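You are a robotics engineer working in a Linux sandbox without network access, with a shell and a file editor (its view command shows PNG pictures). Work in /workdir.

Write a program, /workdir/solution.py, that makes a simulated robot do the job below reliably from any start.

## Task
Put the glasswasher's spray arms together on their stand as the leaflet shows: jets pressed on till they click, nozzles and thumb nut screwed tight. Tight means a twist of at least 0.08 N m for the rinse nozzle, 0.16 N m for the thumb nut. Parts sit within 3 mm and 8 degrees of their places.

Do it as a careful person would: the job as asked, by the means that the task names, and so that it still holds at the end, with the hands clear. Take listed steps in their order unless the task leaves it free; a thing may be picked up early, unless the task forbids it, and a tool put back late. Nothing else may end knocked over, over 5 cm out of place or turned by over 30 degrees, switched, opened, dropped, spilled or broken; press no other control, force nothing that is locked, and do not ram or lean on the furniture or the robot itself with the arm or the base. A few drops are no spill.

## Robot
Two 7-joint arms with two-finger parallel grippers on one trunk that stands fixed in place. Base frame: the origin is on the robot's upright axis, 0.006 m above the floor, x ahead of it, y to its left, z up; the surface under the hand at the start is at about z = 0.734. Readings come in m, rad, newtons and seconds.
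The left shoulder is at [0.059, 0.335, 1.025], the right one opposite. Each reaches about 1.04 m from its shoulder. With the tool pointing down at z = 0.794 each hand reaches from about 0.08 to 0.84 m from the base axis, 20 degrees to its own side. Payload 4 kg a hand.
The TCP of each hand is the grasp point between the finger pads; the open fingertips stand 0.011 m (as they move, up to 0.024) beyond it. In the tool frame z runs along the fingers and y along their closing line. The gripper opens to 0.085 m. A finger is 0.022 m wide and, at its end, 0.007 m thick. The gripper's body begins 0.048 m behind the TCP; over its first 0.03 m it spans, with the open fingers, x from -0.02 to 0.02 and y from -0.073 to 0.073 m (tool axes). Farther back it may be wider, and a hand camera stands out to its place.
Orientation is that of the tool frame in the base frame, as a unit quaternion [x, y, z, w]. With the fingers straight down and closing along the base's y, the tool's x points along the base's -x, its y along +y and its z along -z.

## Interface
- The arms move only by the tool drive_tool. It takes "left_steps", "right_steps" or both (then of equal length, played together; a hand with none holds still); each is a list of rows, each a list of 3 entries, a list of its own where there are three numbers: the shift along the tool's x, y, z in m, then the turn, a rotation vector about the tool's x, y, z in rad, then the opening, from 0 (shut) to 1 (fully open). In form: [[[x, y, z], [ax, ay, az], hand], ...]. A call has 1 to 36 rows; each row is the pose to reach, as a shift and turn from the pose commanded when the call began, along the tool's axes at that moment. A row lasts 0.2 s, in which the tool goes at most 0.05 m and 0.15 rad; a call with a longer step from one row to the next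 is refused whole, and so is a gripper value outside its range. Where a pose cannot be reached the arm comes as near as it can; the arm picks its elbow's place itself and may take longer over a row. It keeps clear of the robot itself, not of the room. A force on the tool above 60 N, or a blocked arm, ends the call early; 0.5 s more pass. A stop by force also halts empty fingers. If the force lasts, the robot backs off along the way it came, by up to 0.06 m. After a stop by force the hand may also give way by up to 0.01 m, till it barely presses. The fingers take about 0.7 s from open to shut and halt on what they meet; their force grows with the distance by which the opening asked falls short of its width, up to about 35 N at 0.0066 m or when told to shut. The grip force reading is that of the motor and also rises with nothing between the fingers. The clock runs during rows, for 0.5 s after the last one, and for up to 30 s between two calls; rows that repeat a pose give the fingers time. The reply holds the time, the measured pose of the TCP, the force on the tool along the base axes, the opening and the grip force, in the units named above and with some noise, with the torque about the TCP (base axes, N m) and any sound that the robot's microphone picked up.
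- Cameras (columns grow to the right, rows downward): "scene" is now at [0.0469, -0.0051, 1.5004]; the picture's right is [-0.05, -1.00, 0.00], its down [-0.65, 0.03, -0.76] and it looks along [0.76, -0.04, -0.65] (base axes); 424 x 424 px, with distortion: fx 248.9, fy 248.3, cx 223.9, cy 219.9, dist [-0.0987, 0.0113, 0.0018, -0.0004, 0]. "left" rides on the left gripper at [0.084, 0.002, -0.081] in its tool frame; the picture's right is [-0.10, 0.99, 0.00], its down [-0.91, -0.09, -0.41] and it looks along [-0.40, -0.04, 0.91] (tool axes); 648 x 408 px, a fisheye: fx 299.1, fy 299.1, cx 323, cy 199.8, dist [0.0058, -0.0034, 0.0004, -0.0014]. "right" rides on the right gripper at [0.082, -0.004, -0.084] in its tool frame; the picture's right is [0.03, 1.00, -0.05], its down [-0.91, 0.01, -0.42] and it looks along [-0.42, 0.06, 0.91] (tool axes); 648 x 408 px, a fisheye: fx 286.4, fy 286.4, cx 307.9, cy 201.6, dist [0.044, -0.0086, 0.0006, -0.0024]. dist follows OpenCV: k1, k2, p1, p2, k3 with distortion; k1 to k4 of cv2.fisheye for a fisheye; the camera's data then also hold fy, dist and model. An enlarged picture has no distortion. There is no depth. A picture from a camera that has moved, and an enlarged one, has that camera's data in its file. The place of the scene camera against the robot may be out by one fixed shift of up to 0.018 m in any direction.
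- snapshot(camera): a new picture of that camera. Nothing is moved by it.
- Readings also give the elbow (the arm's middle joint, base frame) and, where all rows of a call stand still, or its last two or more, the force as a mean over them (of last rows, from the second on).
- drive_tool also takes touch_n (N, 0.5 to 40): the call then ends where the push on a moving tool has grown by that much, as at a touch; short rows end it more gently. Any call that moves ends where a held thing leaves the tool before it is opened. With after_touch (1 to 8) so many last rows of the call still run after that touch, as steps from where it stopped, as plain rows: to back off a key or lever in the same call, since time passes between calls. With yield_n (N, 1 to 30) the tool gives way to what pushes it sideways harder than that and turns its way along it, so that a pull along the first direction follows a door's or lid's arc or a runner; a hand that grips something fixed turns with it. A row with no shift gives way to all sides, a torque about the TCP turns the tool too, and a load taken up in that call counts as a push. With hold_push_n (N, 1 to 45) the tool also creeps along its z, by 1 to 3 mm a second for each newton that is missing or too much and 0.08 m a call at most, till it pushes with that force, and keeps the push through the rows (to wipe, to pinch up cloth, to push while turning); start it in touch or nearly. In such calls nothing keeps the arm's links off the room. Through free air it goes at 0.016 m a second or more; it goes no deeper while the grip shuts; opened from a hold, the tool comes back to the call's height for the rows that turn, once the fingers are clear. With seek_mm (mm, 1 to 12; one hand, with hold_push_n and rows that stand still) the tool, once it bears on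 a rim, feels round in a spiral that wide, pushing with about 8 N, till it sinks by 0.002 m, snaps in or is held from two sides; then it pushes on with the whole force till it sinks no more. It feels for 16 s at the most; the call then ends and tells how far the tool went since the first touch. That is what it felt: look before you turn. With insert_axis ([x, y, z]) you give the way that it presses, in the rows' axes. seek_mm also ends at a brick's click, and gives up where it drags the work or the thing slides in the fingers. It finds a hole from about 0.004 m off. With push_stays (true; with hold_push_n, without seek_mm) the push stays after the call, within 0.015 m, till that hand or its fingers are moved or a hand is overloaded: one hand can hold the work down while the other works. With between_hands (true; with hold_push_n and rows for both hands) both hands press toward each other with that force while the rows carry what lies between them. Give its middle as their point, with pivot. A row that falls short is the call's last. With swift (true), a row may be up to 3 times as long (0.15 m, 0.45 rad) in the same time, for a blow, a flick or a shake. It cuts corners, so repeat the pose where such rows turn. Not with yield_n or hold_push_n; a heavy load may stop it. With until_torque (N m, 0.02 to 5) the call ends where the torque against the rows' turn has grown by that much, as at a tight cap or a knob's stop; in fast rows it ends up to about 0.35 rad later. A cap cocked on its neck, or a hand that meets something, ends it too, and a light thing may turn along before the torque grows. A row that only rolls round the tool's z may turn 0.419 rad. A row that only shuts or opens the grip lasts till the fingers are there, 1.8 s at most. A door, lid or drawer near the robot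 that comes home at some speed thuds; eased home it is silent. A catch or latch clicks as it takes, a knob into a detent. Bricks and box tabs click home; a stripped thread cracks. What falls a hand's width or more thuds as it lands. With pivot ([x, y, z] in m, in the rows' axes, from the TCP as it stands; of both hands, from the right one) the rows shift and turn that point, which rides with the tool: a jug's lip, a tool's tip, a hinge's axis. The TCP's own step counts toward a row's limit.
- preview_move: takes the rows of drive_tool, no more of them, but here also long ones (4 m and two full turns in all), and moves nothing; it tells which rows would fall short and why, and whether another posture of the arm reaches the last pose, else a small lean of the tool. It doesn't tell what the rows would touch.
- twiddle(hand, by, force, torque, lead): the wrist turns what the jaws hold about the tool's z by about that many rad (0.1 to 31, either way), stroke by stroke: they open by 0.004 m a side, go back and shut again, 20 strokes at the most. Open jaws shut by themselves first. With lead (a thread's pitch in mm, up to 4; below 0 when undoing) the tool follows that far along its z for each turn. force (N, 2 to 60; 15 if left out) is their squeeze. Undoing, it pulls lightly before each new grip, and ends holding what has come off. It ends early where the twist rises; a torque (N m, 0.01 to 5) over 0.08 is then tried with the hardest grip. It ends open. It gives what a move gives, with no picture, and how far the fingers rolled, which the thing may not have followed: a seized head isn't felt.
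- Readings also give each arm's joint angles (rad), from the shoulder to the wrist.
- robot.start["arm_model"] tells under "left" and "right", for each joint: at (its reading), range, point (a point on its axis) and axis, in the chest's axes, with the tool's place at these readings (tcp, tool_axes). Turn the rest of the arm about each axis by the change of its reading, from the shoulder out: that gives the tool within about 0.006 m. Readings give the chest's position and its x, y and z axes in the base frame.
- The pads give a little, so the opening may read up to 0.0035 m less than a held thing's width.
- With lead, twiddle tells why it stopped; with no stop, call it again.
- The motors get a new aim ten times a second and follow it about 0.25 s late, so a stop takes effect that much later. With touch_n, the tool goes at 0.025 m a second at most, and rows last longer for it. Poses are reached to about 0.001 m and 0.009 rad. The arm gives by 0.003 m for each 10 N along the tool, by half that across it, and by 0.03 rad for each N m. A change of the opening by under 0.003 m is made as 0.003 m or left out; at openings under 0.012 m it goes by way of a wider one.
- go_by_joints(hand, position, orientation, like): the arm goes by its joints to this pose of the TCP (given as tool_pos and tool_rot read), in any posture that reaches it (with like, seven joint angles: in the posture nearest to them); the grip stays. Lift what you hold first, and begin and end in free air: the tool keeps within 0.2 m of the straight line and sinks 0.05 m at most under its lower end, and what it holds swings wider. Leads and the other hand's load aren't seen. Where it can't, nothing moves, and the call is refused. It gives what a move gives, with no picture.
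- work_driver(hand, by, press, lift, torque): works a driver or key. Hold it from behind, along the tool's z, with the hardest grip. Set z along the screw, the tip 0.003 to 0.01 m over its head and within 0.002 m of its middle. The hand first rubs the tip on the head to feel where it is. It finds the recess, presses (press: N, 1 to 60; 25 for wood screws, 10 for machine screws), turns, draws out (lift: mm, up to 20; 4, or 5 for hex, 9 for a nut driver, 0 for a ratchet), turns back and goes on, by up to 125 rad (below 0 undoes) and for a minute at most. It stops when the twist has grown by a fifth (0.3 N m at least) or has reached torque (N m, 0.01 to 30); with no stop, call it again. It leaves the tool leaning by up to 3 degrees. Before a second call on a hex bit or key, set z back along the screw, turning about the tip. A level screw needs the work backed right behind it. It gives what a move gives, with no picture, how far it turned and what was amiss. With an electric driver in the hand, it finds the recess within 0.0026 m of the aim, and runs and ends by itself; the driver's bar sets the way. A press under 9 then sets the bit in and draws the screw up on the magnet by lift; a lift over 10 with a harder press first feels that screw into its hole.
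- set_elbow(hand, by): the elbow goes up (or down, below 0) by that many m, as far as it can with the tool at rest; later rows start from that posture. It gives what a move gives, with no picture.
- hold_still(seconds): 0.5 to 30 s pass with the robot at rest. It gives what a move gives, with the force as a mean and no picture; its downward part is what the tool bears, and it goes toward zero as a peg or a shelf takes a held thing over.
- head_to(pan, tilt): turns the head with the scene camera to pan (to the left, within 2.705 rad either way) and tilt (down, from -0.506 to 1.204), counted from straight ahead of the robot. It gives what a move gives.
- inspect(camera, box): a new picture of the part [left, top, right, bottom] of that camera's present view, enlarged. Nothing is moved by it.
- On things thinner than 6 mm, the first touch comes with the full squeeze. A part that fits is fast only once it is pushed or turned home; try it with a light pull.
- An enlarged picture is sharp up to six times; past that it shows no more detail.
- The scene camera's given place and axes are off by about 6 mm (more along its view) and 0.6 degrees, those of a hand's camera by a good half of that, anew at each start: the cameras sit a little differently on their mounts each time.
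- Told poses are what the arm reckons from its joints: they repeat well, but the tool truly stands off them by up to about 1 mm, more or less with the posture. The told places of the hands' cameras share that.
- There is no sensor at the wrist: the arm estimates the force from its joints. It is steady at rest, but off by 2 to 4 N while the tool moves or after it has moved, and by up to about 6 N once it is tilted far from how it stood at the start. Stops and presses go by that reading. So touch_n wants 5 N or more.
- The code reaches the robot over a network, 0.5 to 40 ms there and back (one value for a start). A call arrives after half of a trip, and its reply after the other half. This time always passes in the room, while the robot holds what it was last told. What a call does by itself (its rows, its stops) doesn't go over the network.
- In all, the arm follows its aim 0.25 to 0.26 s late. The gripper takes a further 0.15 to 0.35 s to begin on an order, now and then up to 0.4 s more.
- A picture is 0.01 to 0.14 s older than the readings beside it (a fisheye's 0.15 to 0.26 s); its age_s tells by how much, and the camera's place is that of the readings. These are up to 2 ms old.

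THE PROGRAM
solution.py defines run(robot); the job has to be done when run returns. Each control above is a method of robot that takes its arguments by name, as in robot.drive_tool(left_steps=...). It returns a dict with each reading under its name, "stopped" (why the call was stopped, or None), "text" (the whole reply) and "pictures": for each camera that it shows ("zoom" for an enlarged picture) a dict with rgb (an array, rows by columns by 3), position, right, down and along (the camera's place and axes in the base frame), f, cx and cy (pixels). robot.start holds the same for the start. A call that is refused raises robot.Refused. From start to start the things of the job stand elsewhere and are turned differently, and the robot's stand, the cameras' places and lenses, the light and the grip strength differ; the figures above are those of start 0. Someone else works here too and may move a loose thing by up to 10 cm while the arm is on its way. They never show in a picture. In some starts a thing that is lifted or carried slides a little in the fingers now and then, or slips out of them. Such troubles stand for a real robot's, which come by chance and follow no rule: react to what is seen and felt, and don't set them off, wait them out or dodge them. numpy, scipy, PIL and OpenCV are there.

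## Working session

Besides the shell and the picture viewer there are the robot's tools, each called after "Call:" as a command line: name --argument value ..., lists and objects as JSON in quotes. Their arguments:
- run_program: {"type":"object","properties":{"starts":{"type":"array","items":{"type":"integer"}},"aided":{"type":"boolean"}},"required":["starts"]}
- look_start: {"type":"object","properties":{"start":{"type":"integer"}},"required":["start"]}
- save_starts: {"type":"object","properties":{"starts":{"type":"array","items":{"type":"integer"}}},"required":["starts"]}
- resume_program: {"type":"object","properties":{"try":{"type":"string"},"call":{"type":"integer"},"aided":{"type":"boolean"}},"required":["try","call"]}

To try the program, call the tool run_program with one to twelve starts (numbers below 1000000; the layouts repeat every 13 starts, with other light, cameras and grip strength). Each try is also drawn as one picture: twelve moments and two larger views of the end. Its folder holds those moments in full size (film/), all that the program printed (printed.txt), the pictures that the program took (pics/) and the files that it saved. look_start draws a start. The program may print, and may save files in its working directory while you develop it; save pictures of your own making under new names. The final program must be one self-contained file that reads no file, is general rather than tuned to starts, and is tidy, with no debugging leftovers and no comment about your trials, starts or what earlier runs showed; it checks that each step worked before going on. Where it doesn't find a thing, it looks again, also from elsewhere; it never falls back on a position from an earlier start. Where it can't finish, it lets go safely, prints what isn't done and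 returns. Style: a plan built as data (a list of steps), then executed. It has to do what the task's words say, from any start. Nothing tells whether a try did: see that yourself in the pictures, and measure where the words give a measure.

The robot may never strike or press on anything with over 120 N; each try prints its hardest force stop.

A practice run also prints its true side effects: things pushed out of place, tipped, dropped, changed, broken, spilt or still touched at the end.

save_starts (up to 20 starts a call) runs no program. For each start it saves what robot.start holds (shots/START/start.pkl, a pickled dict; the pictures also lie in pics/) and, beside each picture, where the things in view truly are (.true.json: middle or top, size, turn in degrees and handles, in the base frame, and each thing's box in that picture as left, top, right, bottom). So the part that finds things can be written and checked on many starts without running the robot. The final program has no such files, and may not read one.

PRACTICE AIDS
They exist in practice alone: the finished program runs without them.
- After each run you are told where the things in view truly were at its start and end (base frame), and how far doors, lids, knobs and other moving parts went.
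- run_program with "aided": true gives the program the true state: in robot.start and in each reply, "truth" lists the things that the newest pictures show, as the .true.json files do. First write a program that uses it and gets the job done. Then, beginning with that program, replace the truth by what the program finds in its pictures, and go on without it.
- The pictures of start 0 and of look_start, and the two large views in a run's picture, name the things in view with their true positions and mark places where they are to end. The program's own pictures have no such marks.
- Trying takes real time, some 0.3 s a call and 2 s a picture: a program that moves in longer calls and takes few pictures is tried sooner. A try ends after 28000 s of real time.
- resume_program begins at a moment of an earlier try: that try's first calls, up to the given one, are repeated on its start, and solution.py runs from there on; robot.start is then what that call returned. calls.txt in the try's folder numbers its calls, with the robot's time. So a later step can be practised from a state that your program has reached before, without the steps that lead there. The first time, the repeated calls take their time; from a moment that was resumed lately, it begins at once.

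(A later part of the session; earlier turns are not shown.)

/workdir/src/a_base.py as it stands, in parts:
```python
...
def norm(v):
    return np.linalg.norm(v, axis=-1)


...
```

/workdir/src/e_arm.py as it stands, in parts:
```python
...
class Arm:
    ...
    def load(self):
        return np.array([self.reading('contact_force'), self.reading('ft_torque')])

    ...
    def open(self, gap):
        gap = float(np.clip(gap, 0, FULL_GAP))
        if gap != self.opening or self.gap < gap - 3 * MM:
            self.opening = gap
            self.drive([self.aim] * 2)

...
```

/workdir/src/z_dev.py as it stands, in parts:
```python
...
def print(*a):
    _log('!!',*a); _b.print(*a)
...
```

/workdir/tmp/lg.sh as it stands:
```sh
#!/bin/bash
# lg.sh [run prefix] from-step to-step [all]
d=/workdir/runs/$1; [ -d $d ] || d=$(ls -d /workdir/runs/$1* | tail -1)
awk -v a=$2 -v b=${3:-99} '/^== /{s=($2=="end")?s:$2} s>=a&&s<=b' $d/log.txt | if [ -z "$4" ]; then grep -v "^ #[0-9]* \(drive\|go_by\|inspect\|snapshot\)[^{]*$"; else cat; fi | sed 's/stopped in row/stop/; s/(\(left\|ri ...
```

```bash
cd /workdir && cp -r src old/src_ctx5 && ls runs | tail -22 && ls runs/030_start1 && cat tmp/replay.py tmp/world.py tmp/p1.py tmp/v.py
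```

```text
027_start0
028_start1
028_start7
028_start9
029_start1
029_start10
029_start2
029_start4
029_start5
029_start7
030_start1
030_start10
030_start11
030_start12
030_start13
030_start2
030_start3
030_start4
030_start5
030_start6
030_start7
030_start8
calls.txt
film
film.png
log.txt
pics
printed.txt
rec.pkl
solution.py
"""exec after setting RUN; gives replay(hooks) which reruns the current src on recorded replies"""
exec(open('/workdir/tmp/dev.py').read())
exec(compile(open('/workdir/src/z_dev.py').read(),'z_dev','exec'))
import builtins,io,os
print=builtins.print
from PIL import Image
class Done(BaseException): pass
class Fake:
    class Refused(Exception): pass
    def __init__(s,run,skip=0):
        s.d=f'/workdir/runs/{run}' if os.path.isdir(f'/workdir/runs/{run}') else sorted(glob.glob(f'/workdir/runs/{run}*'))[-1]; s.data=pickle.load(open(s.d+'/rec.pkl','rb')); s.rec=s.data['rec']
        files=sorted(glob.glob(s.d+'/pics/*.png'),key=lambda f:int(os.path.basename(f).split('_')[0])); s.files={}
        n0=len(s.rec[0][2]['pictures']); 
        for f in files[:n0]: s.files[0,f.split('_')[-1][:-4]]=f
        it=iter(files[n0:])
        for i,(n,kw,e) in enumerate(s.rec):
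            if i and not isinstance(e,str):
                for c in e['pictures']: s.files[i,c]=next(it,None)
        s.start=s.get(0); s.i=0
    def get(s,i):
        e=dict(s.rec[i][2]); e['pictures']={c:dict(p,rgb=np.array(Image.open(s.files[i,c]).convert('RGB'))) for c,p in e['pictures'].items()}; return e
    def __getattr__(s,name):
        def f(**kw):
            s.i+=1
            if s.i>=len(s.rec) or s.rec[s.i][0]!=name: print('replay diverges at',s.i,name,s.i<len(s.rec) and s.rec[s.i][0]); raise Done
            if isinstance(s.rec[s.i][2],str): raise s.Refused(s.rec[s.i][2])
            return s.get(s.i)
        return f
def job_at(run,step):
    f=Fake(run); r=_Rec(f); job=Job(r); n,st=f.data['states'][step]; _restore(job,st); f.i=_D['n']=n
    job.link.readings=[e for _,_,e in f.rec[:n+1] if not isinstance(e,str) and 't' in e][-1]; job.fake=f
    return job
CALLS=[]
_s2=search
def search(views,shape,*a,**k):
    r=_s2(views,shape,*a,**k); CALLS.append(dict(n=_D['n'],who=sys._getframe(1).f_code.co_name,views=views,shape=shape,a=a,k=k,r=r)); return r
def replay(run,step,last=None,log=False):
    job=job_at(run,step); _D['log']=sys.stdout if log else None
    try:
        for i in range(step,(last or step)+1): _carry(job,PLAN[i])
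    except (Done,RuntimeError): pass
    return job
def show(calls,cols=3,size=500,k=1,up=2):
    mont([draw(v,[(c['shape'],p) for _,p in c['r'][:k]],up=up) for c in calls for v in c['views']],cols,size,'/workdir/tmp/a.png')
exec(open('/workdir/tmp/dev.py').read())
import json
NM={'spindle stand':'stand','bearing bush':'bush','spacer sleeve':'sleeve','thumb nut':'nut','wash jet':'jet','rinse nozzle':'nozzle','wash arm':'wash arm','rinse arm':'rinse arm'}
def things_of(k):
    T=[]
    for f in sorted(glob.glob(f'/workdir/shots/{k}/pics/*.true.json'))[::-1]:
        for t in json.load(open(f))['things']:
            if not any(u['name']==t['name'] and u['centre']==t['centre'] for u in T): T.append(t)
    return T
def world(k):
    class R: start=pickle.load(open(f'/workdir/shots/{k}/start.pkl','rb'))
    job=Job(R); b=job.bench; T=things_of(k)
    st=[t for t in T if t['name']=='spindle stand'][0]; wa=[t for t in T if t['name']=='wash arm'][0]
    b.size=wa['size'][0]/280; b.kit=make_kit(b.size); b.table=st['foot_top_z'][0]; b.measured=True
    for t in T:
        if 'centre' not in t: continue
        p=upright([*t['centre'][:2],t['foot_top_z'][0]],np.radians(t['yaw']))
        if t['name']=='parts tray': b.trays.append(p@(np.array([(1,-1,1),(1,1,1),(-1,1,1),(-1,-1,1)])*t['size']/[2,2,1]))
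        elif t['name']=='spindle stand': b.fitted['stand']=Thing(b.kit['stand'],p)
        elif t['name'] in NM: b.loose.append(Thing(b.kit[NM[t['name']]],p))
    if len(b.trays)==1:
        P=np.vstack([p.points for p in b.loose if inside(b.trays[0],p.pose.p)<0]); c=cv2.boxPoints(cv2.minAreaRect(np.float32(P[:,:2]))); m=c.mean(0)
        b.trays.append(np.c_[c+0.04*unit(c-m),[b.table+0.015]*4])
    for a in job.arms: a.parked=True
    for t in b.trays: job.nearest_arm(t.mean(0),job.arms).calibrated=True
    return job
exec(open('/workdir/tmp/world.py').read())
shift=np.array([float(x) for x in sys.argv[1].split(',')]+[0])
for k in map(int,sys.argv[2:]):
    job=world(k); b=job.bench; out=[]; b.stand.pose+=shift; job.find_parts=lambda *a:0
    def slide(s): out.append(f'SLIDE{s[:2].round(2)}'); b.stand.pose+=s
    job.slide_stand=slide
    def pick(g): job.got=(g.arm,g.part,g.hold)
    job.pick=pick; t0=time.time(); sf=job.shortfall(b.stand.pose)
    for st in PLAN:
        if not st.arguments: continue
        seat=st.arguments[0]
        try:
            if seat.name not in b.fitted:
                if not any(p.kind.name==seat.kind for p in b.loose): out.append('-'); part=Thing(b.kit[seat.kind],Pose())
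                else:
                    arm,yaw=job.fetch(seat); _,part,hold=job.got; b.loose.remove(part)
                    out.append(f"{seat.kind[:2]}{arm.side[0].upper()}{math.acos(min(1,-hold.pose.R[2,2])):.1f}"+('' if part.kind.round else f'/{np.degrees(wrap(yaw-seat.yaw,np.pi)):.0f}'))
                part.attach(b.fitted[seat.on],upright(b.point(seat,seat.z),b.stand.pose.yaw+seat.yaw)); part.seat=seat; b.fitted[seat.name]=part
            else:
                part=b.fitted[seat.name]; w=2*part.kind.radius
                arm,h,sw=job.choose_stance(part,lambda l:grip_pose(w,l,4*MM),w+PLAY,seat.thread/seat.pitch+1)
                out.append(f"[{arm.side[0].upper()}{math.acos(min(1,-h.R[2,2])):.1f} {sw:.1f}]")
        except Trouble as e: out.append(str(e)); break
    print(k,f'{sf:.2f}',' '.join(out).replace('0.','.'),f'{time.time()-t0:.0f}s')
"""v.py run:call,call ... -> tmp/a.png"""
exec(open('/workdir/tmp/replay.py').read())
ims=[]
for a in sys.argv[3:]:
    run,cs=a.split(':'); f=Fake(run)
    for c in cs.split(','):
        im=list(f.get(int(c))['pictures'].values())[0]['rgb'].copy(); cv2.putText(im,run[9:]+'#'+c,(5,40),0,1.3,(255,0,0),3); ims.append(im)
mont(ims,int(sys.argv[1]),int(sys.argv[2]),'/workdir/tmp/a.png')
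```

View /workdir/start0/pics/000_scene.png

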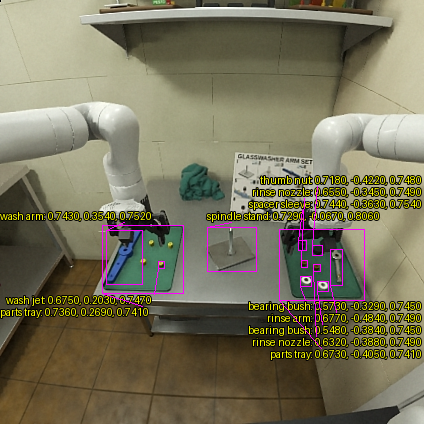

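```bash
cd /workdir
for k in 1 2 3 4 5 6 7 8 10 11 12 13; do echo "--- $k"; grep -h '^!!' runs/030_start$k/log.txt | cut -c1-150 | uniq -c | head -9; done
```

```text
--- 1
      1 !! put on the lower bush: the right arm was stopped: stopped in row 13 (right hand): the arm was blocked (upper arm on something outside); the command
      2 !! put on the lower bush: the right arm was stopped: stopped in row 7 (right hand): the arm was blocked (upper arm on something outside); the commande
      1 !! put on the lower bush: the right arm was stopped: stopped in row 3 (right hand): the arm was blocked (upper arm on something outside); the commande
      1 !! put on the lower bush: the right arm was stopped: stopped in row 7 (right hand): the arm was blocked; the commanded pose is now the measured one
      2 !! put on the lower bush: the right arm was stopped: stopped in row 7 (right hand): the arm was blocked (upper arm on something outside); the commande
      1 !! Not done: put on the lower bush; put on the wash arm; click on jet 1; click on jet 2; click on jet 3; click on jet 4; put on the sleeve; put on the
--- 2
      5 !! put on nozzle 1: the nozzle does not go on
      1 !! put on nozzle 2: the stand is not where it was seen
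      1 !! put on nozzle 2: the nozzle is not where it was seen
      5 !! put on nozzle 2: no hand can get at the part
      1 !! Not done: put on nozzle 2; screw nozzle 1 tight; screw nozzle 2 tight; put on the upper bush; put on the thumb nut; screw the thumb nut tight; set 
--- 3
      1 !! put on the lower bush: the bush is no longer between the fingers
      5 !! put on nozzle 1: the nozzle does not go on
      1 !! put on nozzle 1: the nozzle is no longer between the fingers
      1 !! put on nozzle 1: the nozzle does not go on
      1 !! Not done: put on nozzle 1; put on nozzle 2; screw nozzle 1 tight; screw nozzle 2 tight; put on the upper bush; put on the thumb nut; screw the thum
--- 4
      1 !! click on jet 4: the jet is not where it was seen
      6 !! put on nozzle 1: the nozzle does not go on
      1 !! put on nozzle 1: the nozzle is no longer between the fingers
      1 !! Not done: put on nozzle 1; put on nozzle 2; screw nozzle 1 tight; screw nozzle 2 tight; put on the upper bush; put on the thumb nut; screw the thum
--- 5
      1 !! calibrate the hand cameras: the jet is not where it was seen
      1 !! click on jet 2: the jet does not go on
      2 !! click on jet 4: the stand is not where it was seen
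      1 !! put on the sleeve: the sleeve is not where it was seen
      1 !! put on the sleeve: no hand can get at the part
      2 !! put on the sleeve: the sleeve is not where it was seen
      7 !! put on the rinse arm: no hand can get at the part
      1 !! Not done: put on the rinse arm; put on nozzle 1; put on nozzle 2; screw nozzle 1 tight; screw nozzle 2 tight; put on the upper bush; put on the thu
--- 6
      1 !! put on the wash arm: the wash arm is no longer between the fingers
      1 !! put on the wash arm: the wash arm is not where it was seen
      2 !! put on nozzle 1: the nozzle does not go on
      1 !! put on nozzle 1: the nozzle is no longer between the fingers
      1 !! put on nozzle 1: the nozzle does not go on
      1 !! put on nozzle 1: the nozzle is no longer between the fingers
      2 !! put on nozzle 1: the nozzle does not go on
      1 !! Not done: put on nozzle 1; put on nozzle 2; screw nozzle 1 tight; screw nozzle 2 tight; put on the upper bush; put on the thumb nut; screw the thum
--- 7
      1 !! put on the wash arm: the wash arm is no longer between the fingers
      6 !! put on the wash arm: the fingers met something on their way down
      1 !! Not done: put on the wash arm; click on jet 1; click on jet 2; click on jet 3; click on jet 4; put on the sleeve; put on the rinse arm; put on nozz
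--- 8
      1 !! put on nozzle 2: the nozzle is no longer between the fingers
      7 !! screw nozzle 1 tight: drive_tool was refused: row 1 steps farther than a row can; nothing moved
      1 !! Not done: screw nozzle 1 tight; screw nozzle 2 tight; put on the upper bush; put on the thumb nut; screw the thumb nut tight; set the arms as the l
--- 10
      7 !! click on jet 1: the jet does not click
      1 !! Not done: click on jet 1; click on jet 2; click on jet 3; click on jet 4; put on the sleeve; put on the rinse arm; put on nozzle 1; put on nozzle 2
--- 11
      1 !! put on the lower bush: the bush is no longer between the fingers
      1 !! click on jet 4: the jet is not where it was seen
      1 !! put on nozzle 1: the stand is not where it was seen
      1 !! put on nozzle 1: the nozzle does not go on
      1 !! put on nozzle 1: the stand is not where it was seen
      4 !! put on nozzle 1: the nozzle does not go on
      1 !! Not done: put on nozzle 1; put on nozzle 2; screw nozzle 1 tight; screw nozzle 2 tight; put on the upper bush; put on the thumb nut; screw the thum
--- 12
      1 !! put on the wash arm: the right arm was stopped: stopped in row 9 (right hand): the arm was blocked (upper arm on something outside); the commanded 
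      2 !! put on nozzle 1: the nozzle does not go on
      7 !! put on nozzle 2: the stand is not where it was seen
      1 !! Not done: put on nozzle 2; screw nozzle 1 tight; screw nozzle 2 tight; put on the upper bush; put on the thumb nut; screw the thumb nut tight; set 
--- 13
      1 !! put on the lower bush: the bush is not where it was seen
      1 !! put on the sleeve: drive_tool was refused: row 1 steps farther than a row can; nothing moved
      1 !! put on the sleeve: the sleeve is not where it was seen
      7 !! screw nozzle 1 tight: drive_tool was refused: row 1 steps farther than a row can; nothing moved
      1 !! Not done: screw nozzle 1 tight; screw nozzle 2 tight; put on the upper bush; put on the thumb nut; screw the thumb nut tight; set the arms as the l
```

```bash
cd /workdir && python3 tmp/n1.py 030 nozzle 4 | cut -c1-330; python3 tmp/n1.py 030 jet 5 | cut -c1-330
```

```text
030_start1 s=0.92 
030_start10 s=0.98 
030_start11 s=0.99 #406 sunk 6.3 dr 0 dz 12 tilt 0>4,4 | #437 sunk 7.8 dr 1 dz 13 tilt 0>3,3 | #446 sunk 5.4 dr 1 dz 13 tilt 0>3,3 | #455 sunk 7.3 dr 1 dz 13 tilt 0>4,4
030_start12 s=1.00 #389 sunk 6.9 dr 1 dz 11 tilt 0>4,4 | #398 sunk 6.2 dr 1 dz 12 tilt 0>4,4 | #407 sunk 9.0 dr 1 dz 12 tilt 0>4,4 | #436 sunk 6.9 dr 0 dz 12 tilt 0>3,3
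030_start13 s=1.08 #399 sunk 12.2 dr 0 dz 12 tilt 0>4,4 | #422 sunk 19.3 dr -1 dz 12 tilt 4>4,4
030_start2 s=1.03 #341 sunk 9.8 dr 0 dz 11 tilt 0>4,4 | #350 sunk 7.5 dr 0 dz 13 tilt 0>3,3 | #359 sunk 7.9 dr -2 dz 15 tilt 0>4,1 | #388 sunk 8.7 dr 0 dz 11 tilt 0>4,4
030_start3 s=1.02 #379 sunk 6.8 dr 2 dz 12 tilt 0>3,4 | #388 sunk 8.8 dr 1 dz 12 tilt 0>4,4 | #397 sunk 7.3 dr 1 dz 12 tilt 0>3,3 | #426 sunk 8.1 dr 1 dz 15 tilt 0>2,2
030_start4 s=0.95 #388 sunk 8.2 dr 1 dz 11 tilt 0>3,3 | #397 sunk 9.3 dr 1 dz 12 tilt 0>3,3 | #406 sunk 5.8 dr -0 dz 11 tilt 0>3,3 | #435 sunk 3.7 dr -0 dz 11 tilt 0>3,3
030_start5 s=1.00 
030_start6 s=1.00 #383 sunk 8.3 dr 0 dz 13 tilt 0>3,3 | #392 sunk 6.9 dr 1 dz 13 tilt 0>3,2 | #401 sunk 8.6 dr 1 dz 12 tilt 0>4,4 | #430 sunk 7.5 dr -1 dz 13 tilt 0>3,3
030_start7 s=1.07 
030_start8 s=0.98 #297 sunk 7.3 dr 0 dz 13 tilt 0>3,3 | #306 sunk 6.6 dr -0 dz 13 tilt 0>2,2 | #315 sunk 10.3 dr -0 dz 11 tilt 0>4,4 | #366 sunk 15.8 dr 1 dz 11 tilt 3>4,4
030_start1 s=0.92 
030_start10 s=0.98 #129 sunk 13.8 dr -1 dz 9 tilt 0>3,1 | #155 sunk 29.4 dr -1 dz 9 tilt 0>3,2 | #184 sunk 28.3 dr -1 dz 9 tilt 0>3,1 | #215 sunk 28.8 dr -0 dz 9 tilt 0>3,2 | #246 sunk 28.4 dr -2 dz 9 tilt 0>3,1
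030_start11 s=0.99 #211 sunk 13.1 dr -0 dz 8 tilt 0>3,1 | #240 sunk 8.8 dr -0 dz 12 tilt 0>3,1 | #271 sunk 8.8 dr 1 dz 12 tilt 0>3,1 | #321 sunk 14.0 dr 1 dz 9 tilt 0>3,1
030_start12 s=1.00 #182 sunk 12.2 dr 1 dz 10 tilt 0>3,0 | #215 sunk 11.8 dr 0 dz 13 tilt 0>3,0 | #246 sunk 9.5 dr 1 dz 13 tilt 0>3,1 | #276 sunk 12.6 dr 0 dz 10 tilt 0>3,0 | #309 sunk 27.1 dr 0 dz 10 tilt 0>3,2
030_start13 s=1.08 #184 sunk 18.3 dr -2 dz 10 tilt 0>3,0 | #217 sunk 13.2 dr -0 dz 13 tilt 0>3,1 | #253 sunk 13.1 dr -1 dz 13 tilt 0>3,1 | #287 sunk 14.4 dr -2 dz 10 tilt 0>3,0
030_start2 s=1.03 #162 sunk 14.2 dr 1 dz 10 tilt 0>3,0 | #194 sunk 11.0 dr 1 dz 13 tilt 0>3,0 | #223 sunk 11.4 dr 1 dz 13 tilt 0>3,0 | #252 sunk 11.6 dr 0 dz 10 tilt 0>3,1 | #261 sunk 14.1 dr 0 dz 10 tilt 0>3,0
030_start3 s=1.02 #192 sunk 12.4 dr 1 dz 10 tilt 0>3,0 | #227 sunk 10.7 dr 1 dz 13 tilt 0>3,1 | #260 sunk 8.1 dr 1 dz 13 tilt 0>3,1 | #295 sunk 11.4 dr 1 dz 10 tilt 0>3,1
030_start4 s=0.95 #160 sunk 11.7 dr 1 dz 9 tilt 0>3,1 | #190 sunk 25.9 dr 0 dz 9 tilt 0>3,2 | #221 sunk 9.0 dr 1 dz 12 tilt 0>3,1 | #256 sunk 9.2 dr 1 dz 12 tilt 0>3,0 | #306 sunk 13.0 dr 0 dz 9 tilt 0>3,1
030_start5 s=1.00 #209 sunk 9.1 dr -1 dz 15 tilt 0>3,0 | #218 sunk 10.3 dr -2 dz 15 tilt 0>3,0 | #227 sunk 16.5 dr -3 dz 9 tilt 0>3,0 | #260 sunk 6.4 dr 0 dz 18 tilt 0>3,1 | #269 sunk 6.3 dr 2 dz 19 tilt 0>3,0
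030_start6 s=1.00 #209 sunk 15.5 dr -1 dz 9 tilt 0>3,0 | #240 sunk 9.9 dr 0 dz 13 tilt 0>3,2 | #274 sunk 12.0 dr -0 dz 13 tilt 0>3,1 | #306 sunk 14.5 dr -1 dz 9 tilt 0>3,0
030_start7 s=1.07 
030_start8 s=0.98 #128 sunk 14.7 dr -0 dz 9 tilt 0>3,1 | #159 sunk 10.4 dr 1 dz 13 tilt 0>3,1 | #189 sunk 10.7 dr 0 dz 12 tilt 0>3,1 | #218 sunk 12.2 dr -0 dz 9 tilt 0>3,0
```

```bash
cd /workdir && tmp/lg.sh 030_start8 12 13 all | cut -c1-165 | sed -n '10,75p'
```

```text
 check_loose nozzle err[0.3 0.6 0.7] tilt 0.0/0
 #282 drive r n=3 t=505 p=[675.0 -259.1 812.6] F=[-2 2 3] gap=32.3 q3=-0.07 q4=1.64 q7=1.6 ey=-0.38 
 #283 drive r n=10 t=507 p=[674.4 -259.7 783.3] F=[-2 0 2] gap=32.3 q3=-0.13 q4=1.65 q7=1.7 ey=-0.39 {'touch_n': 8} 
 #284 drive r n=2 t=508 p=[674.2 -259.5 783.4] F=[-3 1 2] gap=20.0 q3=-0.13 q4=1.65 q7=1.7 ey=-0.39 
 #285 drive r n=4 t=510 p=[674.1 -259.2 803.0] F=[-1 3 2] gap=20.0 q3=-0.10 q4=1.65 q7=1.6 ey=-0.38 
 #286 set_e r n=0 t=511 p=[674.0 -259.1 802.9] F=[-1 3 2] gap=20.0 q3=-0.10 q4=1.65 q7=1.6 ey=-0.38 {'by': 0.2} 
 #287 drive r n=8 t=513 p=[677.3 -326.5 874.2] F=[-0 1 2] gap=20.0 q3=0.12 q4=1.72 q7=1.3 ey=-0.35 
 #288 drive r n=6 t=515 p=[681.4 -394.1 889.9] F=[-2 1 1] gap=20.0 q3=0.34 q4=1.74 q7=0.9 ey=-0.32 
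 #289 drive r n=6 t=516 p=[683.9 -461.1 901.5] F=[0 1 0] gap=20.0 q3=0.65 q4=1.68 q7=0.5 ey=-0.27 
 #290 drive r n=5 t=518 p=[685.2 -501.5 898.4] F=[0 1 2] gap=20.0 q3=0.82 q4=1.62 q7=0.3 ey=-0.25 
 #291 inspect [105, 38, 475, 408]
 search check_held [0.60 0.60 0.59 0.43]
 check_held 0.61 d[0.6 0.2 -0.1] r[-0.0 -0.4 -0.0] nozzle err[1.1 -0.1 0.6] tilt 0.4/1
 search track [0.51 0.51]
 search track_arm [0.48 0.48 0.47]
 search track_arm [0.44 0.28 0.28]
 track [632.1 -457.9 748.6] 60.5 stand err[0.1 0.1 -0.7] yaw 1.5 tilt 0.0/0; rel -2.9 wash arm err[-0.3 -0.3 -1.1] yaw -0.3 tilt 0.8/0; rel 88.6 rinse arm err[0.2 -0
 #292 drive r n=6 t=521 p=[704.8 -461.8 903.6] F=[0 -0 2] gap=20.0 q3=0.85 q4=1.57 q7=0.2 ey=-0.22 
 #293 inspect [245, 153, 437, 345]
 search check_held [0.76 0.75 0.75 0.74]
 check_held 0.75 d[-0.2 -0.2 0.2] r[-0.0 -0.3 -0.0] nozzle err[0.5 -0.2 1.0] tilt 0.4/1
 search track [0.48 0.47]
 search track_arm [0.52 0.52 0.26]
 search track_arm [0.42 0.40 0.22]
 track [632.3 -458.2 748.8] 58.6 stand err[0.3 -0.2 -0.5] yaw -0.4 tilt 0.0/0; rel -0.8 wash arm err[-0.1 -0.2 -0.7] yaw -0.2 tilt 0.5/0; rel -89.3 rinse arm err[0.5
 sight [712.5 -505.7 857.8] moved [-0.0 -0.0 -0.1]
 #294 drive r n=6 t=524 p=[705.9 -501.5 899.3] F=[-2 -1 0] gap=20.0 q3=0.82 q4=1.53 q7=0.2 ey=-0.25 
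 #295 drive r n=2 t=525 p=[706.1 -501.6 893.9] F=[-2 1 1] gap=20.0 q3=0.83 q4=1.53 q7=0.2 ey=-0.25 
 #296 drive r n=2 t=526 p=[706.2 -501.7 890.5] F=[1 0 1] gap=20.0 q3=0.82 q4=1.53 q7=0.2 ey=-0.25 
 #297 drive r n=17 t=528 p=[705.3 -501.4 880.2] F=[-1 2 0] gap=20.0 q3=0.79 q4=1.55 q7=0.2 ey=-0.25 {'touch_n': 7} stop 11 : touch
 #298 drive r n=6 t=530 p=[706.1 -501.5 898.4] F=[0 0 1] gap=19.5 q3=0.82 q4=1.53 q7=0.2 ey=-0.25 
 #299 drive r n=5 t=532 p=[684.8 -481.5 906.3] F=[-0 -1 0] gap=19.5 q3=0.84 q4=1.62 q7=0.2 ey=-0.24 
 #300 inspect [129, 46, 491, 408]
 search check_held [0.57 0.57 0.57 0.45]
 check_held 0.57 d[0.5 0.3 -0.4] r[-0.3 -4.2 -0.0] nozzle err[0.8 0.0 0.3] tilt 4.2/5
 search track [0.45 0.44]
 search track_arm [0.63 0.62 0.56]
 search track_arm [0.45 0.34 0.34]
 track [632.3 -457.7 748.6] 58.8 stand err[0.3 0.3 -0.6] yaw -0.2 tilt 0.0/0; rel -1.1 wash arm err[0.3 -0.4 -0.2] yaw -0.3 tilt 0.1/0; rel -89.5 rinse arm err[0.4 0
 #301 drive r n=6 t=534 p=[666.0 -521.3 908.2] F=[1 1 1] gap=19.5 q3=0.81 q4=1.58 q7=0.3 ey=-0.27 
 #302 inspect [174, 141, 368, 335]
 search check_held [0.67 0.67 0.67 0.67]
 check_held 0.68 d[-0.4 -0.3 0.2] r[0.0 -0.3 0.0] nozzle err[1.4 -0.1 0.7] tilt 0.5/1
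 search track [0.46 0.31]
 search track_arm [0.59 0.59 0.58]
 search track_arm [0.44 0.26 0.25]
 track [632.4 -457.6 748.7] 58.6 stand err[0.4 0.4 -0.5] yaw -0.4 tilt 0.0/0; rel -0.9 wash arm err[0.2 -0.3 -0.1] yaw -0.3 tilt 0.5/0; rel -89.4 rinse arm err[0.3 0
 sight [712.4 -505.1 857.8] moved [0.1 0.0 -0.4]
 #303 drive r n=7 t=538 p=[707.6 -502.2 901.0] F=[-2 -0 0] gap=19.5 q3=0.81 q4=1.43 q7=0.2 ey=-0.26 
 #304 drive r n=2 t=538 p=[707.5 -502.3 894.7] F=[1 -0 3] gap=19.5 q3=0.83 q4=1.44 q7=0.2 ey=-0.26 
 #305 drive r n=2 t=540 p=[707.6 -502.2 891.5] F=[-1 1 2] gap=19.5 q3=0.83 q4=1.45 q7=0.2 ey=-0.26 
 #306 drive r n=18 t=542 p=[706.9 -502.0 881.9] F=[-3 0 1] gap=19.5 q3=0.81 q4=1.45 q7=0.2 ey=-0.26 {'touch_n': 7} stop 11 : touch
 #307 drive r n=6 t=544 p=[705.3 -500.0 893.0] F=[-4 2 -8] gap=19.5 q3=0.83 q4=1.44 q7=0.2 ey=-0.26 
 #308 drive r n=6 t=546 p=[688.1 -483.8 912.8] F=[0 1 1] gap=19.5 q3=0.86 q4=1.52 q7=0.2 ey=-0.24 
 #309 inspect [135, 58, 485, 408]
 search check_held [0.53 0.52 0.52 0.52]
 check_held 0.53 d[0.1 0.2 -1.1] r[0.1 -4.6 0.0] nozzle err[0.6 0.4 0.2] tilt 5.2/5
 search track [0.48 0.43]
 search track_arm [0.62 0.61 0.55]
 search track_arm [0.44 0.39 0.38]
 track [631.8 -457.6 748.6] 59.5 stand err[-0.2 0.4 -0.6] yaw 0.5 tilt 0.0/0; rel -1.8 wash arm err[-0.2 -0.7 -1.2] yaw -0.3 tilt 0.5/0; rel -89.7 rinse arm err[-0.0
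 #310 drive r n=7 t=549 p=[708.0 -441.2 907.8] F=[-1 -0 2] gap=19.5 q3=0.86 q4=1.36 q7=0.0 ey=-0.23 
 #311 inspect [244, 120, 470, 346]
 search check_held [0.68 0.68 0.67 0.67]
 check_held 0.67 d[0.1 0.1 0.2] r[-0.0 0.1 0.0] nozzle err[1.1 0.2 -0.1] tilt 0.2/0
 search track [0.45 0.38]
```

```bash
cd /workdir && python3 - <<'E'
import pickle
D=pickle.load(open('runs/030_start8/rec.pkl','rb')); rec=D['rec']
for t in rec[297][2]['truth']: print(t)
print({k:v for k,v in rec[297][2].items() if k not in('truth',)})
E
tmp/lg.sh 030_start10 6 6 all | cut -c1-150 | sed -n '28,56p'
```

```text
{'name': 'spindle stand', 'centre': [0.632, -0.458, 0.816], 'size': [0.146, 0.117, 0.133], 'yaw': -121.0, 'tilt': 0, 'foot_top_z': [0.749, 0.882]}
{'name': 'bearing bush', 'centre': [0.326, -0.554, 0.76], 'size': [0.031, 0.03, 0.014], 'yaw': 180.0, 'tilt': 0, 'foot_top_z': [0.753, 0.767]}
{'name': 'wash arm', 'centre': [0.632, -0.457, 0.797], 'size': [0.273, 0.046, 0.026], 'yaw': -122.0, 'tilt': 0, 'foot_top_z': [0.783, 0.81]}
{'name': 'spacer sleeve', 'centre': [0.631, -0.458, 0.822], 'size': [0.024, 0.023, 0.029], 'yaw': 152.0, 'tilt': 1, 'foot_top_z': [0.807, 0.836]}
{'name': 'rinse arm', 'centre': [0.632, -0.458, 0.847], 'size': [0.23, 0.033, 0.021], 'yaw': 149.0, 'tilt': 3, 'foot_top_z': [0.831, 0.864]}
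{'name': 'bearing bush', 'centre': [0.631, -0.458, 0.777], 'size': [0.031, 0.03, 0.014], 'yaw': 130.0, 'tilt': 0, 'foot_top_z': [0.77, 0.783]}
{'name': 'wash jet', 'centre': [0.569, -0.557, 0.811], 'size': [0.018, 0.018, 0.018], 'yaw': -102.0, 'tilt': 0, 'foot_top_z': [0.802, 0.82]}
{'name': 'wash jet', 'centre': [0.694, -0.358, 0.811], 'size': [0.018, 0.018, 0.018], 'yaw': 101.0, 'tilt': 0, 'foot_top_z': [0.802, 0.82]}
{'name': 'wash jet', 'centre': [0.666, -0.404, 0.811], 'size': [0.018, 0.018, 0.018], 'yaw': -87.0, 'tilt': 0, 'foot_top_z': [0.802, 0.82]}
{'name': 'wash jet', 'centre': [0.598, -0.511, 0.811], 'size': [0.018, 0.018, 0.018], 'yaw': -142.0, 'tilt': 0, 'foot_top_z': [0.802, 0.82]}
{'name': 'rinse nozzle', 'centre': [0.712, -0.506, 0.86], 'size': [0.02, 0.02, 0.02], 'yaw': -75.0, 'tilt': 3, 'foot_top_z': [0.849, 0.871]}
{'name': 'rinse nozzle', 'centre': [0.748, -0.17, 0.763], 'size': [0.02, 0.02, 0.02], 'yaw': 153.0, 'tilt': 0, 'foot_top_z': [0.753, 0.774]}
{'name': 'thumb nut', 'centre': [0.281, -0.606, 0.763], 'size': [0.033, 0.033, 0.02], 'yaw': -39.0, 'tilt': 0, 'foot_top_z': [0.753, 0.773]}
{'name': 'glasswasher arm set leaflet', 'centre': [0.682, -0.808, 0.882], 'size': [0.42, 0.193, 0.265], 'yaw': -126.0, 'tilt': 0, 'foot_top_z': [0.749, 1.015]}
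{'name': 'parts tray', 'centre': [0.781, -0.209, 0.756], 'size': [0.268, 0.315, 0.014], 'yaw': -132.0, 'tilt': 0, 'foot_top_z': [0.749, 0.763]}
{'name': 'teal t-shirt', 'centre': [1.056, -0.588, 0.793], 'corners': [[1.153, -0.568, 0.81], [1.029, -0.476, 0.752], [0.914, -0.664, 0.756], [1.059, -0.72, 0.751]], 'top_z': 0.893, 'own_corners': [[0.976, -0.537, 0.754], [1.076, -0.58, 0.751], [0.913, -0.64, 0.761], [1.039, -0.498, 0.75]], 'lies_open': 0.12, 'neck': [1.123, -0.683, 0.753]}
{'stopped': "stopped in row 11 (right hand): the force on the tool changed by as much as was asked; the commanded pose now lies on the row's line, as far along as the tool got", 't': 528.3, 'left_tool_pos': [0.298, 0.1471, 1.04], 'left_tool_rot': [0.947, -0.322, 0.0, -0.002], 'left_contact_force': [-1.1, 1.2, 0.3], 'left_ft_torque': [-0.05, -0.24, -0.07], 'left_finger_gap': 0.0851, 'left_gripper_force': 0.1, 'left_joint angles': [0.726, 0.002, 0.072, 1.881, 0.003, 1.262, 0.0], 'left_elbow': [0.064, 0.3329, 1.446], 'right_tool_pos': [0.7053, -0.5014, 0.8802], 'right_tool_rot': [0.929, -0.262, 0.25, 0.07], 'right_contact_force': [-0.7, 2.2, 0.2], 'right_ft_torque': [-0.13, 0.3, -0.04], 'right_finger_gap': 0.02, 'right_gripper_force': 31.5, 'right_joint angles': [0.274, 0.819, 0.789, 1.552, -0.78, 0.529, 0.239], 'right_elbow': [0.3612, -0.2527, 1.3091], "right joints allow a turn about the tool's z of": [3.491, -4.189], 'chest position': [0.0002, 0.0001, 1.0249], 'chest axes': [[1.0, 0.0, 0.0], [0.0, 1.0, 0.0], [0.0, 0.0, 1.0]], 'head pan, tilt': [-0.656, 0.794], 'stopped in row 11 (right hand)': "the force on the tool changed by as much as was asked; the commanded pose now lies on the row's line, as far along as the tool got", 'pictures': {}}
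 search track [0.56 0.47]
 search track_arm [0.68 0.67 0.66]
 track [606.3 -481.8 744.0] 85.3 stand err[0.3 2.2 -0.1] yaw 1.3 tilt 0.0/0; rel -1.2 wash arm err[0.3 1.1 0.6] yaw 0.1 tilt 0.5/0
 sight [594.6 -600.3 806.1] moved [0.3 -0.1 0.8]
 #126 drive r n=5 t=226 p=[592.5 -600.2 846.7] F=[1 1 -2] gap=17.7 q3=0.11 q4=1.41 q7=-0.1 ey=-0.45 
 #127 drive r n=2 t=227 p=[592.8 -600.0 841.4] F=[1 1 -2] gap=17.7 q3=0.10 q4=1.42 q7=-0.1 ey=-0.45 
 #128 drive r n=2 t=228 p=[592.8 -600.0 837.9] F=[0 1 -2] gap=17.7 q3=0.10 q4=1.42 q7=-0.1 ey=-0.45 
 #129 drive r n=19 t=231 p=[593.9 -599.2 821.1] F=[0 1 2] gap=17.7 q3=0.10 q4=1.44 q7=-0.1 ey=-0.45 {'touch_n': 7} stop 17 : touch
 #130 drive r n=2 t=232 p=[594.1 -599.3 820.1] F=[-1 1 5] gap=17.7 q3=0.10 q4=1.43 q7=-0.1 ey=-0.45 
 #131 drive r n=2 t=233 p=[594.2 -599.2 819.7] F=[-1 -0 7] gap=17.7 q3=0.10 q4=1.43 q7=-0.1 ey=-0.45 
 #132 drive r n=2 t=234 p=[595.1 -599.5 819.3] F=[-2 1 11] gap=17.7 q3=0.10 q4=1.43 q7=-0.1 ey=-0.45 
 #133 drive r n=2 t=235 p=[595.7 -599.3 818.6] F=[-2 2 13] gap=17.7 q3=0.10 q4=1.43 q7=-0.1 ey=-0.45 
 #134 drive r n=2 t=236 p=[596.5 -599.4 818.2] F=[-2 2 16] gap=17.7 q3=0.10 q4=1.43 q7=-0.1 ey=-0.45 
 #135 drive r n=2 t=237 p=[597.1 -599.6 817.4] F=[-2 2 20] gap=17.7 q3=0.10 q4=1.44 q7=-0.1 ey=-0.45 
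 #136 drive r n=2 t=238 p=[597.0 -601.1 815.9] F=[-2 2 22] gap=17.7 q3=0.10 q4=1.44 q7=-0.1 ey=-0.46 
 #137 drive r n=2 t=239 p=[597.5 -602.9 813.5] F=[-2 1 24] gap=17.7 q3=0.10 q4=1.44 q7=-0.1 ey=-0.46 
 #138 drive r n=2 t=240 p=[597.4 -604.9 811.3] F=[-1 -3 23] gap=17.7 q3=0.10 q4=1.44 q7=-0.1 ey=-0.46 
 #139 drive r n=2 t=241 p=[597.4 -606.3 809.1] F=[-2 -4 23] gap=17.7 q3=0.10 q4=1.44 q7=-0.1 ey=-0.46 
 #140 drive r n=10 t=243 p=[593.4 -599.6 820.2] F=[2 2 2] gap=17.7 q3=0.10 q4=1.43 q7=-0.1 ey=-0.45 
 #141 drive r n=2 t=245 p=[593.0 -599.6 819.7] F=[-0 1 -2] gap=29.3 q3=0.10 q4=1.44 q7=-0.1 ey=-0.45 
 #142 drive r n=4 t=246 p=[593.0 -599.6 846.2] F=[1 -1 -3] gap=29.3 q3=0.11 q4=1.41 q7=-0.1 ey=-0.45 
 #143 drive r n=2 t=248 p=[593.0 -599.6 846.0] F=[1 -1 -2] gap=85.1 q3=0.11 q4=1.41 q7=-0.1 ey=-0.45 
 #144 drive r n=5 t=250 p=[593.3 -599.4 864.4] F=[1 0 -2] gap=85.1 q3=0.11 q4=1.39 q7=-0.1 ey=-0.44 
 #145 inspect [54, 78, 384, 408]
 search track [0.63 0.62]
 search track_arm [0.56 0.55 0.55]
 track [605.7 -481.3 744.5] 83.7 stand err[-0.3 2.7 0.4] yaw -0.3 tilt 0.0/0; rel 1.5 wash arm err[-0.6 1.1 0.4] yaw 0.3 tilt 1.3/0
 search heights_on [0.69 0.67 0.67]
 heights_on [0.9]jet err[-0.6 0.7 -1.1] tilt 1.3/0
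```

```bash
cd /workdir && cat > tmp/n2.py <<'E'
import pickle,glob,re,sys,numpy as np,collections
R=collections.defaultdict(list)
for d in sorted(glob.glob(f'runs/{sys.argv[1]}*/rec.pkl')):
    rec=pickle.load(open(d,'rb'))['rec']
    for i,(n,kw,e) in enumerate(rec):
        if n!='drive_tool' or isinstance(e,str): continue
        h='left' if 'left_steps' in kw else 'right'; T=e.get('truth') or []
        st=[t for t in T if t['name']=='spindle stand']; wa=[t for t in T if t['name']=='wash arm']
        if not st or not wa or st[0]['tilt'] or e[h+'_gripper_force']<10: continue
        s=wa[0]['size'][0]/280; st=st[0]
        for part,arm in (('rinse nozzle','rinse arm'),('wash jet','wash arm')):
            a=[t for t in T if t['name']==arm]; c=[t for t in T if t['name']==part and np.linalg.norm(np.array(t['centre'])-e[h+'_tool_pos'])<0.03]
            if not a or not c or a[0]['tilt']<3 or np.hypot(*(np.array(a[0]['centre'])-st['centre'])[:2])>0.005: continue
            r=np.hypot(*(np.array(c[0]['centre'])-st['centre'])[:2])/s; F=e[h+'_contact_force'][2]
            R[part,int(round(r/30)*30),a[0]['tilt'],int(F//6*6)].append(((c[0]['centre'][2]-st['foot_top_z'][0])/s,r))
for k in sorted(R):
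    v=np.array(R[k])
    if len(v)>2: print(k,len(v),np.percentile(v[:,0],[10,50,90]).round(1),np.percentile(v[:,1],[10,50,90]).round(1))
E
python3 tmp/n2.py 030
```

```text
('rinse nozzle', 90, 3, -6) 11 [112.6 131.2 137.1] [94.6 95.7 96.1]
('rinse nozzle', 90, 3, 0) 60 [112.2 113.2 114.5] [94.9 95.7 96.1]
('rinse nozzle', 90, 4, -12) 7 [124.3 124.9 125. ] [92.9 93.4 93.8]
('rinse nozzle', 90, 4, -6) 6 [111.6 119.  133.1] [93.3 95.5 96.1]
('rinse nozzle', 90, 4, 0) 35 [111.2 112.2 113.9] [94.8 95.7 96.1]
('rinse nozzle', 120, 3, -6) 9 [130. 142. 143.] [113.8 116.7 120.2]
('rinse nozzle', 120, 3, 0) 4 [113.9 142.5 144.8] [112.5 114.3 116.5]
('rinse nozzle', 150, 3, -6) 8 [112.1 140.  144.9] [138.5 146.1 152.1]
('rinse nozzle', 150, 3, 0) 10 [112.  135.1 144. ] [139.1 143.4 149.1]
('rinse nozzle', 240, 3, -6) 4 [66.6 68.  68. ] [236.1 236.7 237.1]
('rinse nozzle', 240, 3, 0) 3 [68.  68.  70.4] [236.5 236.5 236.9]
('rinse nozzle', 300, 3, -6) 7 [34.  35.  39.4] [285.  285.7 286.2]
('rinse nozzle', 300, 3, 0) 21 [15. 15. 40.] [285.2 285.7 286.2]
('wash jet', 60, 3, 0) 56 [60.6 61.7 64.9] [65.3 65.8 66.1]
('wash jet', 60, 3, 6) 33 [60.6 61.  62. ] [65.1 65.8 66.1]
('wash jet', 60, 3, 12) 14 [60.  60.7 61. ] [65.2 65.7 66.2]
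('wash jet', 60, 4, 12) 21 [59.9 60.6 61. ] [65.3 66.  66.4]
('wash jet', 60, 4, 18) 22 [59.6 60.4 61.1] [65.5 65.8 66.2]
('wash jet', 60, 4, 24) 8 [59.3 60.1 61. ] [65.5 65.9 66.2]
('wash jet', 120, 3, -6) 5 [57.4 57.8 62.4] [120.3 120.5 121.7]
('wash jet', 120, 3, 0) 42 [56.8 58.4 58.9] [120.2 120.6 121. ]
('wash jet', 120, 3, 6) 5 [57.1 57.8 58.6] [120.4 120.7 120.7]
('wash jet', 120, 4, 0) 7 [57.6 58.4 58.5] [120.3 120.4 120.6]
('wash jet', 120, 4, 6) 40 [56.6 57.4 57.9] [120.2 120.6 120.9]
('wash jet', 120, 4, 12) 47 [55.6 56.4 56.9] [120.1 120.6 120.9]
('wash jet', 120, 4, 18) 20 [55.3 55.8 56. ] [120.  120.4 120.8]
('wash jet', 120, 5, 18) 4 [54.8 55.4 55.5] [120.2 120.4 120.6]
('wash jet', 120, 5, 24) 4 [54.4 54.6 54.8] [120.4 120.7 121.2]
```

```bash
cd /workdir && cat > tmp/n3.py <<'E'
import pickle,glob,re,sys,numpy as np
for run in sys.argv[1:]:
    D=pickle.load(open(f'runs/{run}/rec.pkl','rb')); rec=D['rec']
    for step,(n,_) in D['states'].items():
        if step<12: continue
        T=[e['truth'] for _,_,e in rec[:n+1] if not isinstance(e,str) and e.get('truth')][-1]
        g=lambda name:[t for t in T if t['name']==name]
        if not g('spindle stand'): continue
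        st=g('spindle stand')[0]; s=g('wash arm')[0]['size'][0]/280; z0=st['foot_top_z'][0]
        f=lambda t:f"{t['name'][-6:]} c{(t['centre'][2]-z0)/s:.1f} ({(t['foot_top_z'][0]-z0)/s:.1f}-{(t['foot_top_z'][1]-z0)/s:.1f}) t{t['tilt']}"
        print(run,step,*[f(t) for nm in('rinse arm','rinse nozzle','thumb nut') for t in g(nm) if t['centre'][2]>z0+.05],sep=' | ')
E
python3 tmp/n3.py 028_start9 030_start8 030_start13; tmp/lg.sh 028_start9 12 15 | grep -v "search\|track \|check_" | cut -c1-170 | head -60
```

```text
028_start9 | 12 | se arm c99.9 (89.0-110.8) t0
028_start9 | 13 | se arm c100.9 (83.1-118.7) t3 | nozzle c111.8 (100.9-123.7) t3
028_start9 | 14 | se arm c99.9 (89.0-110.8) t0 | nozzle c116.7 (106.9-127.6) t0 | nozzle c116.7 (106.9-127.6) t0
028_start9 | 15 | se arm c99.9 (89.0-110.8) t0 | nozzle c113.8 (102.9-124.7) t0 | nozzle c116.7 (106.9-127.6) t0
028_start9 | 16 | se arm c99.9 (89.0-110.8) t0 | nozzle c113.8 (102.9-124.7) t0 | nozzle c113.8 (102.9-124.7) t0
028_start9 | 17 | se arm c99.9 (89.0-110.8) t0 | nozzle c113.8 (102.9-124.7) t0 | nozzle c113.8 (102.9-124.7) t0
028_start9 | 18 | se arm c99.9 (89.0-110.8) t0 | nozzle c113.8 (102.9-124.7) t0 | nozzle c113.8 (102.9-124.7) t0 | mb nut c142.5 (132.6-152.4) t0
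028_start9 | 19 | se arm c99.9 (89.0-110.8) t0 | nozzle c113.8 (102.9-124.7) t0 | nozzle c113.8 (102.9-124.7) t0 | mb nut c134.6 (124.7-144.5) t0
030_start8 | 12 | se arm c100.5 (89.2-111.8) t0
030_start8 | 13 | se arm c100.5 (83.1-119.0) t3 | nozzle c112.8 (101.5-124.1) t3
030_start8 | 14 | se arm c100.5 (89.2-111.8) t0 | nozzle c117.9 (107.7-128.2) t0 | nozzle c117.9 (107.7-128.2) t0
030_start8 | 20 | se arm c100.5 (89.2-111.8) t0 | nozzle c113.8 (103.6-124.1) t0 | nozzle c117.9 (107.7-128.2) t0
030_start13 | 12 | se arm c99.6 (88.3-110.9) t0
030_start13 | 13 | se arm c100.5 (81.7-118.4) t4 | nozzle c111.8 (100.5-123.1) t4
030_start13 | 14 | se arm c99.6 (88.3-110.9) t0 | nozzle c116.5 (106.2-127.8) t0 | nozzle c116.5 (106.2-127.8) t0
030_start13 | 20 | se arm c99.6 (88.3-110.9) t0 | nozzle c116.5 (106.2-127.8) t0 | nozzle c112.8 (102.4-124.0) t0
== 12 put on nozzle 1 (call 328, t 665, cpu 46, wall 662)
 choose_grasp right lean 0.15 at [-2 0 28] twist 0.00->-0.24 stretch 0.350->0.561
 #335 drive r n=11 t=679 p=[346.6 -594.8 769.0] F=[-2 -2 0] gap=32.7 q3=0.06 q4=2.20 q7=0.2 {'touch_n': 8} 
 sight [612.1 -525.8 846.0] moved [0.1 -0.0 0.3]
 #345 drive r n=16 t=697 p=[610.5 -525.7 867.5] F=[-2 -2 1] gap=21.3 q3=0.16 q4=1.43 q7=-0.2 {'touch_n': 7} stop 12 : touch
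 sight [611.7 -525.9 847.6] moved [-0.1 -0.0 -0.1]
 #354 drive r n=17 t=712 p=[612.1 -526.5 867.3] F=[-1 -1 1] gap=21.3 q3=0.16 q4=1.34 q7=-0.2 {'touch_n': 7} stop 12 : touch
 heights_on [4.8]nozzle err[0.6 0.3 -2.5] tilt 2.6/3
== 13 put on nozzle 2 (call 359, t 718, cpu 51, wall 723)
 choose_grasp right lean 0.15 at [-2 0 28] twist 0.00->-0.80 stretch 0.384->0.460
 #366 drive r n=11 t=731 p=[337.9 -650.4 769.0] F=[-2 -1 0] gap=32.7 q3=0.07 q4=2.09 q7=0.1 {'touch_n': 8} 
 sight [525.6 -355.2 855.1] moved [-0.3 0.4 -0.8]
 #376 drive r n=21 t=751 p=[523.1 -351.9 867.4] F=[-0 -2 1] gap=20.8 q3=0.29 q4=1.84 q7=-0.8 {'touch_n': 7} stop 17 : touch
 heights_on [1.8]nozzle err[1.4 0.3 -1.7] tilt 0.9/0
== 14 screw nozzle 1 tight (call 381, t 758, cpu 54, wall 769)
 choose_stance right lean 0.00 swing 1.6
 sight [611.2 -526.0 864.9] moved [-0.0 0.1 -0.0]
 #392 drive r n=7 t=777 p=[611.5 -526.0 871.3] F=[-1 -3 -0] gap=33.2 q3=0.14 q4=1.23 q7=0.2 {'touch_n': 8} 
 stroke [611.0 -527.0 857.0] yaw -132.0 tilt 0 | [568.0 -441.0 840.0] yaw 116.0 tilt 0 q3 0.12
 stroke [611.0 -526.0 857.0] yaw 137.0 tilt 0 | [568.0 -440.0 840.0] yaw 116.0 tilt 0 q3 0.11
 stroke [611.0 -526.0 856.0] yaw 46.0 tilt 0 | [568.0 -440.0 840.0] yaw 116.0 tilt 0 q3 0.13
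 stroke [610.0 -527.0 856.0] yaw -46.0 tilt 0 | [568.0 -440.0 840.0] yaw 116.0 tilt 0 q3 0.11
 stroke [611.0 -527.0 856.0] yaw -137.0 tilt 0 | [568.0 -440.0 840.0] yaw 116.0 tilt 0 q3 0.13
 stroke [611.0 -526.0 855.0] yaw 137.0 tilt 0 | [568.0 -440.0 840.0] yaw 116.0 tilt 0 q3 0.12
 stroke [611.0 -526.0 855.0] yaw 45.0 tilt 0 | [568.0 -440.0 840.0] yaw 117.0 tilt 0 q3 0.13
 stroke [610.0 -527.0 855.0] yaw -42.0 tilt 0 | [568.0 -441.0 840.0] yaw 116.0 tilt 0 q3 0.14
 stroke [610.0 -526.0 855.0] yaw -131.0 tilt 0 | [568.0 -440.0 840.0] yaw 116.0 tilt 0 q3 0.13
 stroke [610.0 -526.0 854.0] yaw 138.0 tilt 0 | [568.0 -440.0 840.0] yaw 116.0 tilt 0 q3 0.14
 stroke [611.0 -526.0 854.0] yaw 55.0 tilt 0 | [568.0 -440.0 840.0] yaw 116.0 tilt 0 q3 0.13
 stroke [610.0 -527.0 854.0] yaw 46.0 tilt 0 | [568.0 -441.0 840.0] yaw 116.0 tilt 0 q3 0.14
 stroke [610.0 -527.0 854.0] yaw 46.0 tilt 0 | [568.0 -441.0 840.0] yaw 116.0 tilt 0 q3 0.13
 try_twist 0.31 dT 0.28 dF 0.34 grip 44.9 [609.0 -528.0 854.0] yaw 45.0 tilt 0 | [568.0 -440.0 840.0] yaw 115.0 tilt 0
 heights_on [0.6]nozzle err[-0.0 0.7 -2.6] tilt 0.5/0
== 15 screw nozzle 2 tight (call 426, t 887, cpu 58, wall 946)
 choose_stance right lean 0.00 swing 1.3
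 sight [527.8 -352.1 865.2] moved [-0.3 0.1 -0.4]
 #437 drive r n=7 t=905 p=[527.8 -352.2 872.4] F=[-2 -1 0] gap=33.2 q3=0.11 q4=1.70 q7=-0.1 {'touch_n': 8} 
 stroke [528.0 -353.0 857.0] yaw -71.0 tilt 0 | [568.0 -441.0 840.0] yaw 115.0 tilt 0 q3 0.13
 stroke [528.0 -353.0 857.0] yaw -145.0 tilt 0 | [568.0 -441.0 840.0] yaw 115.0 tilt 0 q3 0.13
 stroke [527.0 -354.0 857.0] yaw 142.0 tilt 0 | [568.0 -441.0 840.0] yaw 115.0 tilt 0 q3 0.12
 stroke [528.0 -353.0 856.0] yaw 68.0 tilt 0 | [568.0 -441.0 840.0] yaw 115.0 tilt 0 q3 0.11
 stroke [527.0 -354.0 856.0] yaw -8.0 tilt 0 | [568.0 -441.0 840.0] yaw 115.0 tilt 0 q3 0.13
 stroke [527.0 -353.0 856.0] yaw -83.0 tilt 0 | [568.0 -441.0 840.0] yaw 115.0 tilt 0 q3 0.12
 stroke [528.0 -353.0 856.0] yaw -152.0 tilt 0 | [568.0 -441.0 840.0] yaw 114.0 tilt 0 q3 0.11
 stroke [527.0 -353.0 855.0] yaw 133.0 tilt 0 | [568.0 -440.0 840.0] yaw 115.0 tilt 0 q3 0.11
 stroke [527.0 -353.0 855.0] yaw 61.0 tilt 0 | [568.0 -440.0 840.0] yaw 115.0 tilt 0 q3 0.13
 stroke [527.0 -354.0 855.0] yaw -15.0 tilt 0 | [568.0 -441.0 840.0] yaw 115.0 tilt 0 q3 0.12
 stroke [527.0 -353.0 855.0] yaw -90.0 tilt 0 | [568.0 -440.0 840.0] yaw 115.0 tilt 0 q3 0.12
 stroke [527.0 -354.0 854.0] yaw -163.0 tilt 0 | [568.0 -441.0 840.0] yaw 115.0 tilt 0 q3 0.11
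 stroke [527.0 -354.0 854.0] yaw 122.0 tilt 0 | [568.0 -441.0 840.0] yaw 115.0 tilt 0 q3 0.11
 stroke [527.0 -354.0 854.0] yaw 89.0 tilt 0 | [568.0 -441.0 840.0] yaw 115.0 tilt 0 q3 0.13
 stroke [527.0 -354.0 854.0] yaw 90.0 tilt 0 | [568.0 -441.0 840.0] yaw 115.0 tilt 0 q3 0.12
 stroke [527.0 -354.0 854.0] yaw 89.0 tilt 0 | [568.0 -441.0 840.0] yaw 115.0 tilt 0 q3 0.11
 try_twist 0.37 dT 0.39 dF 0.35 grip 44.5 [531.0 -352.0 854.0] yaw 87.0 tilt 0 | [568.0 -441.0 840.0] yaw 112.0 tilt 0
 heights_on [0.9]nozzle err[0.6 1.0 -2.9] tilt 0.2/0
```

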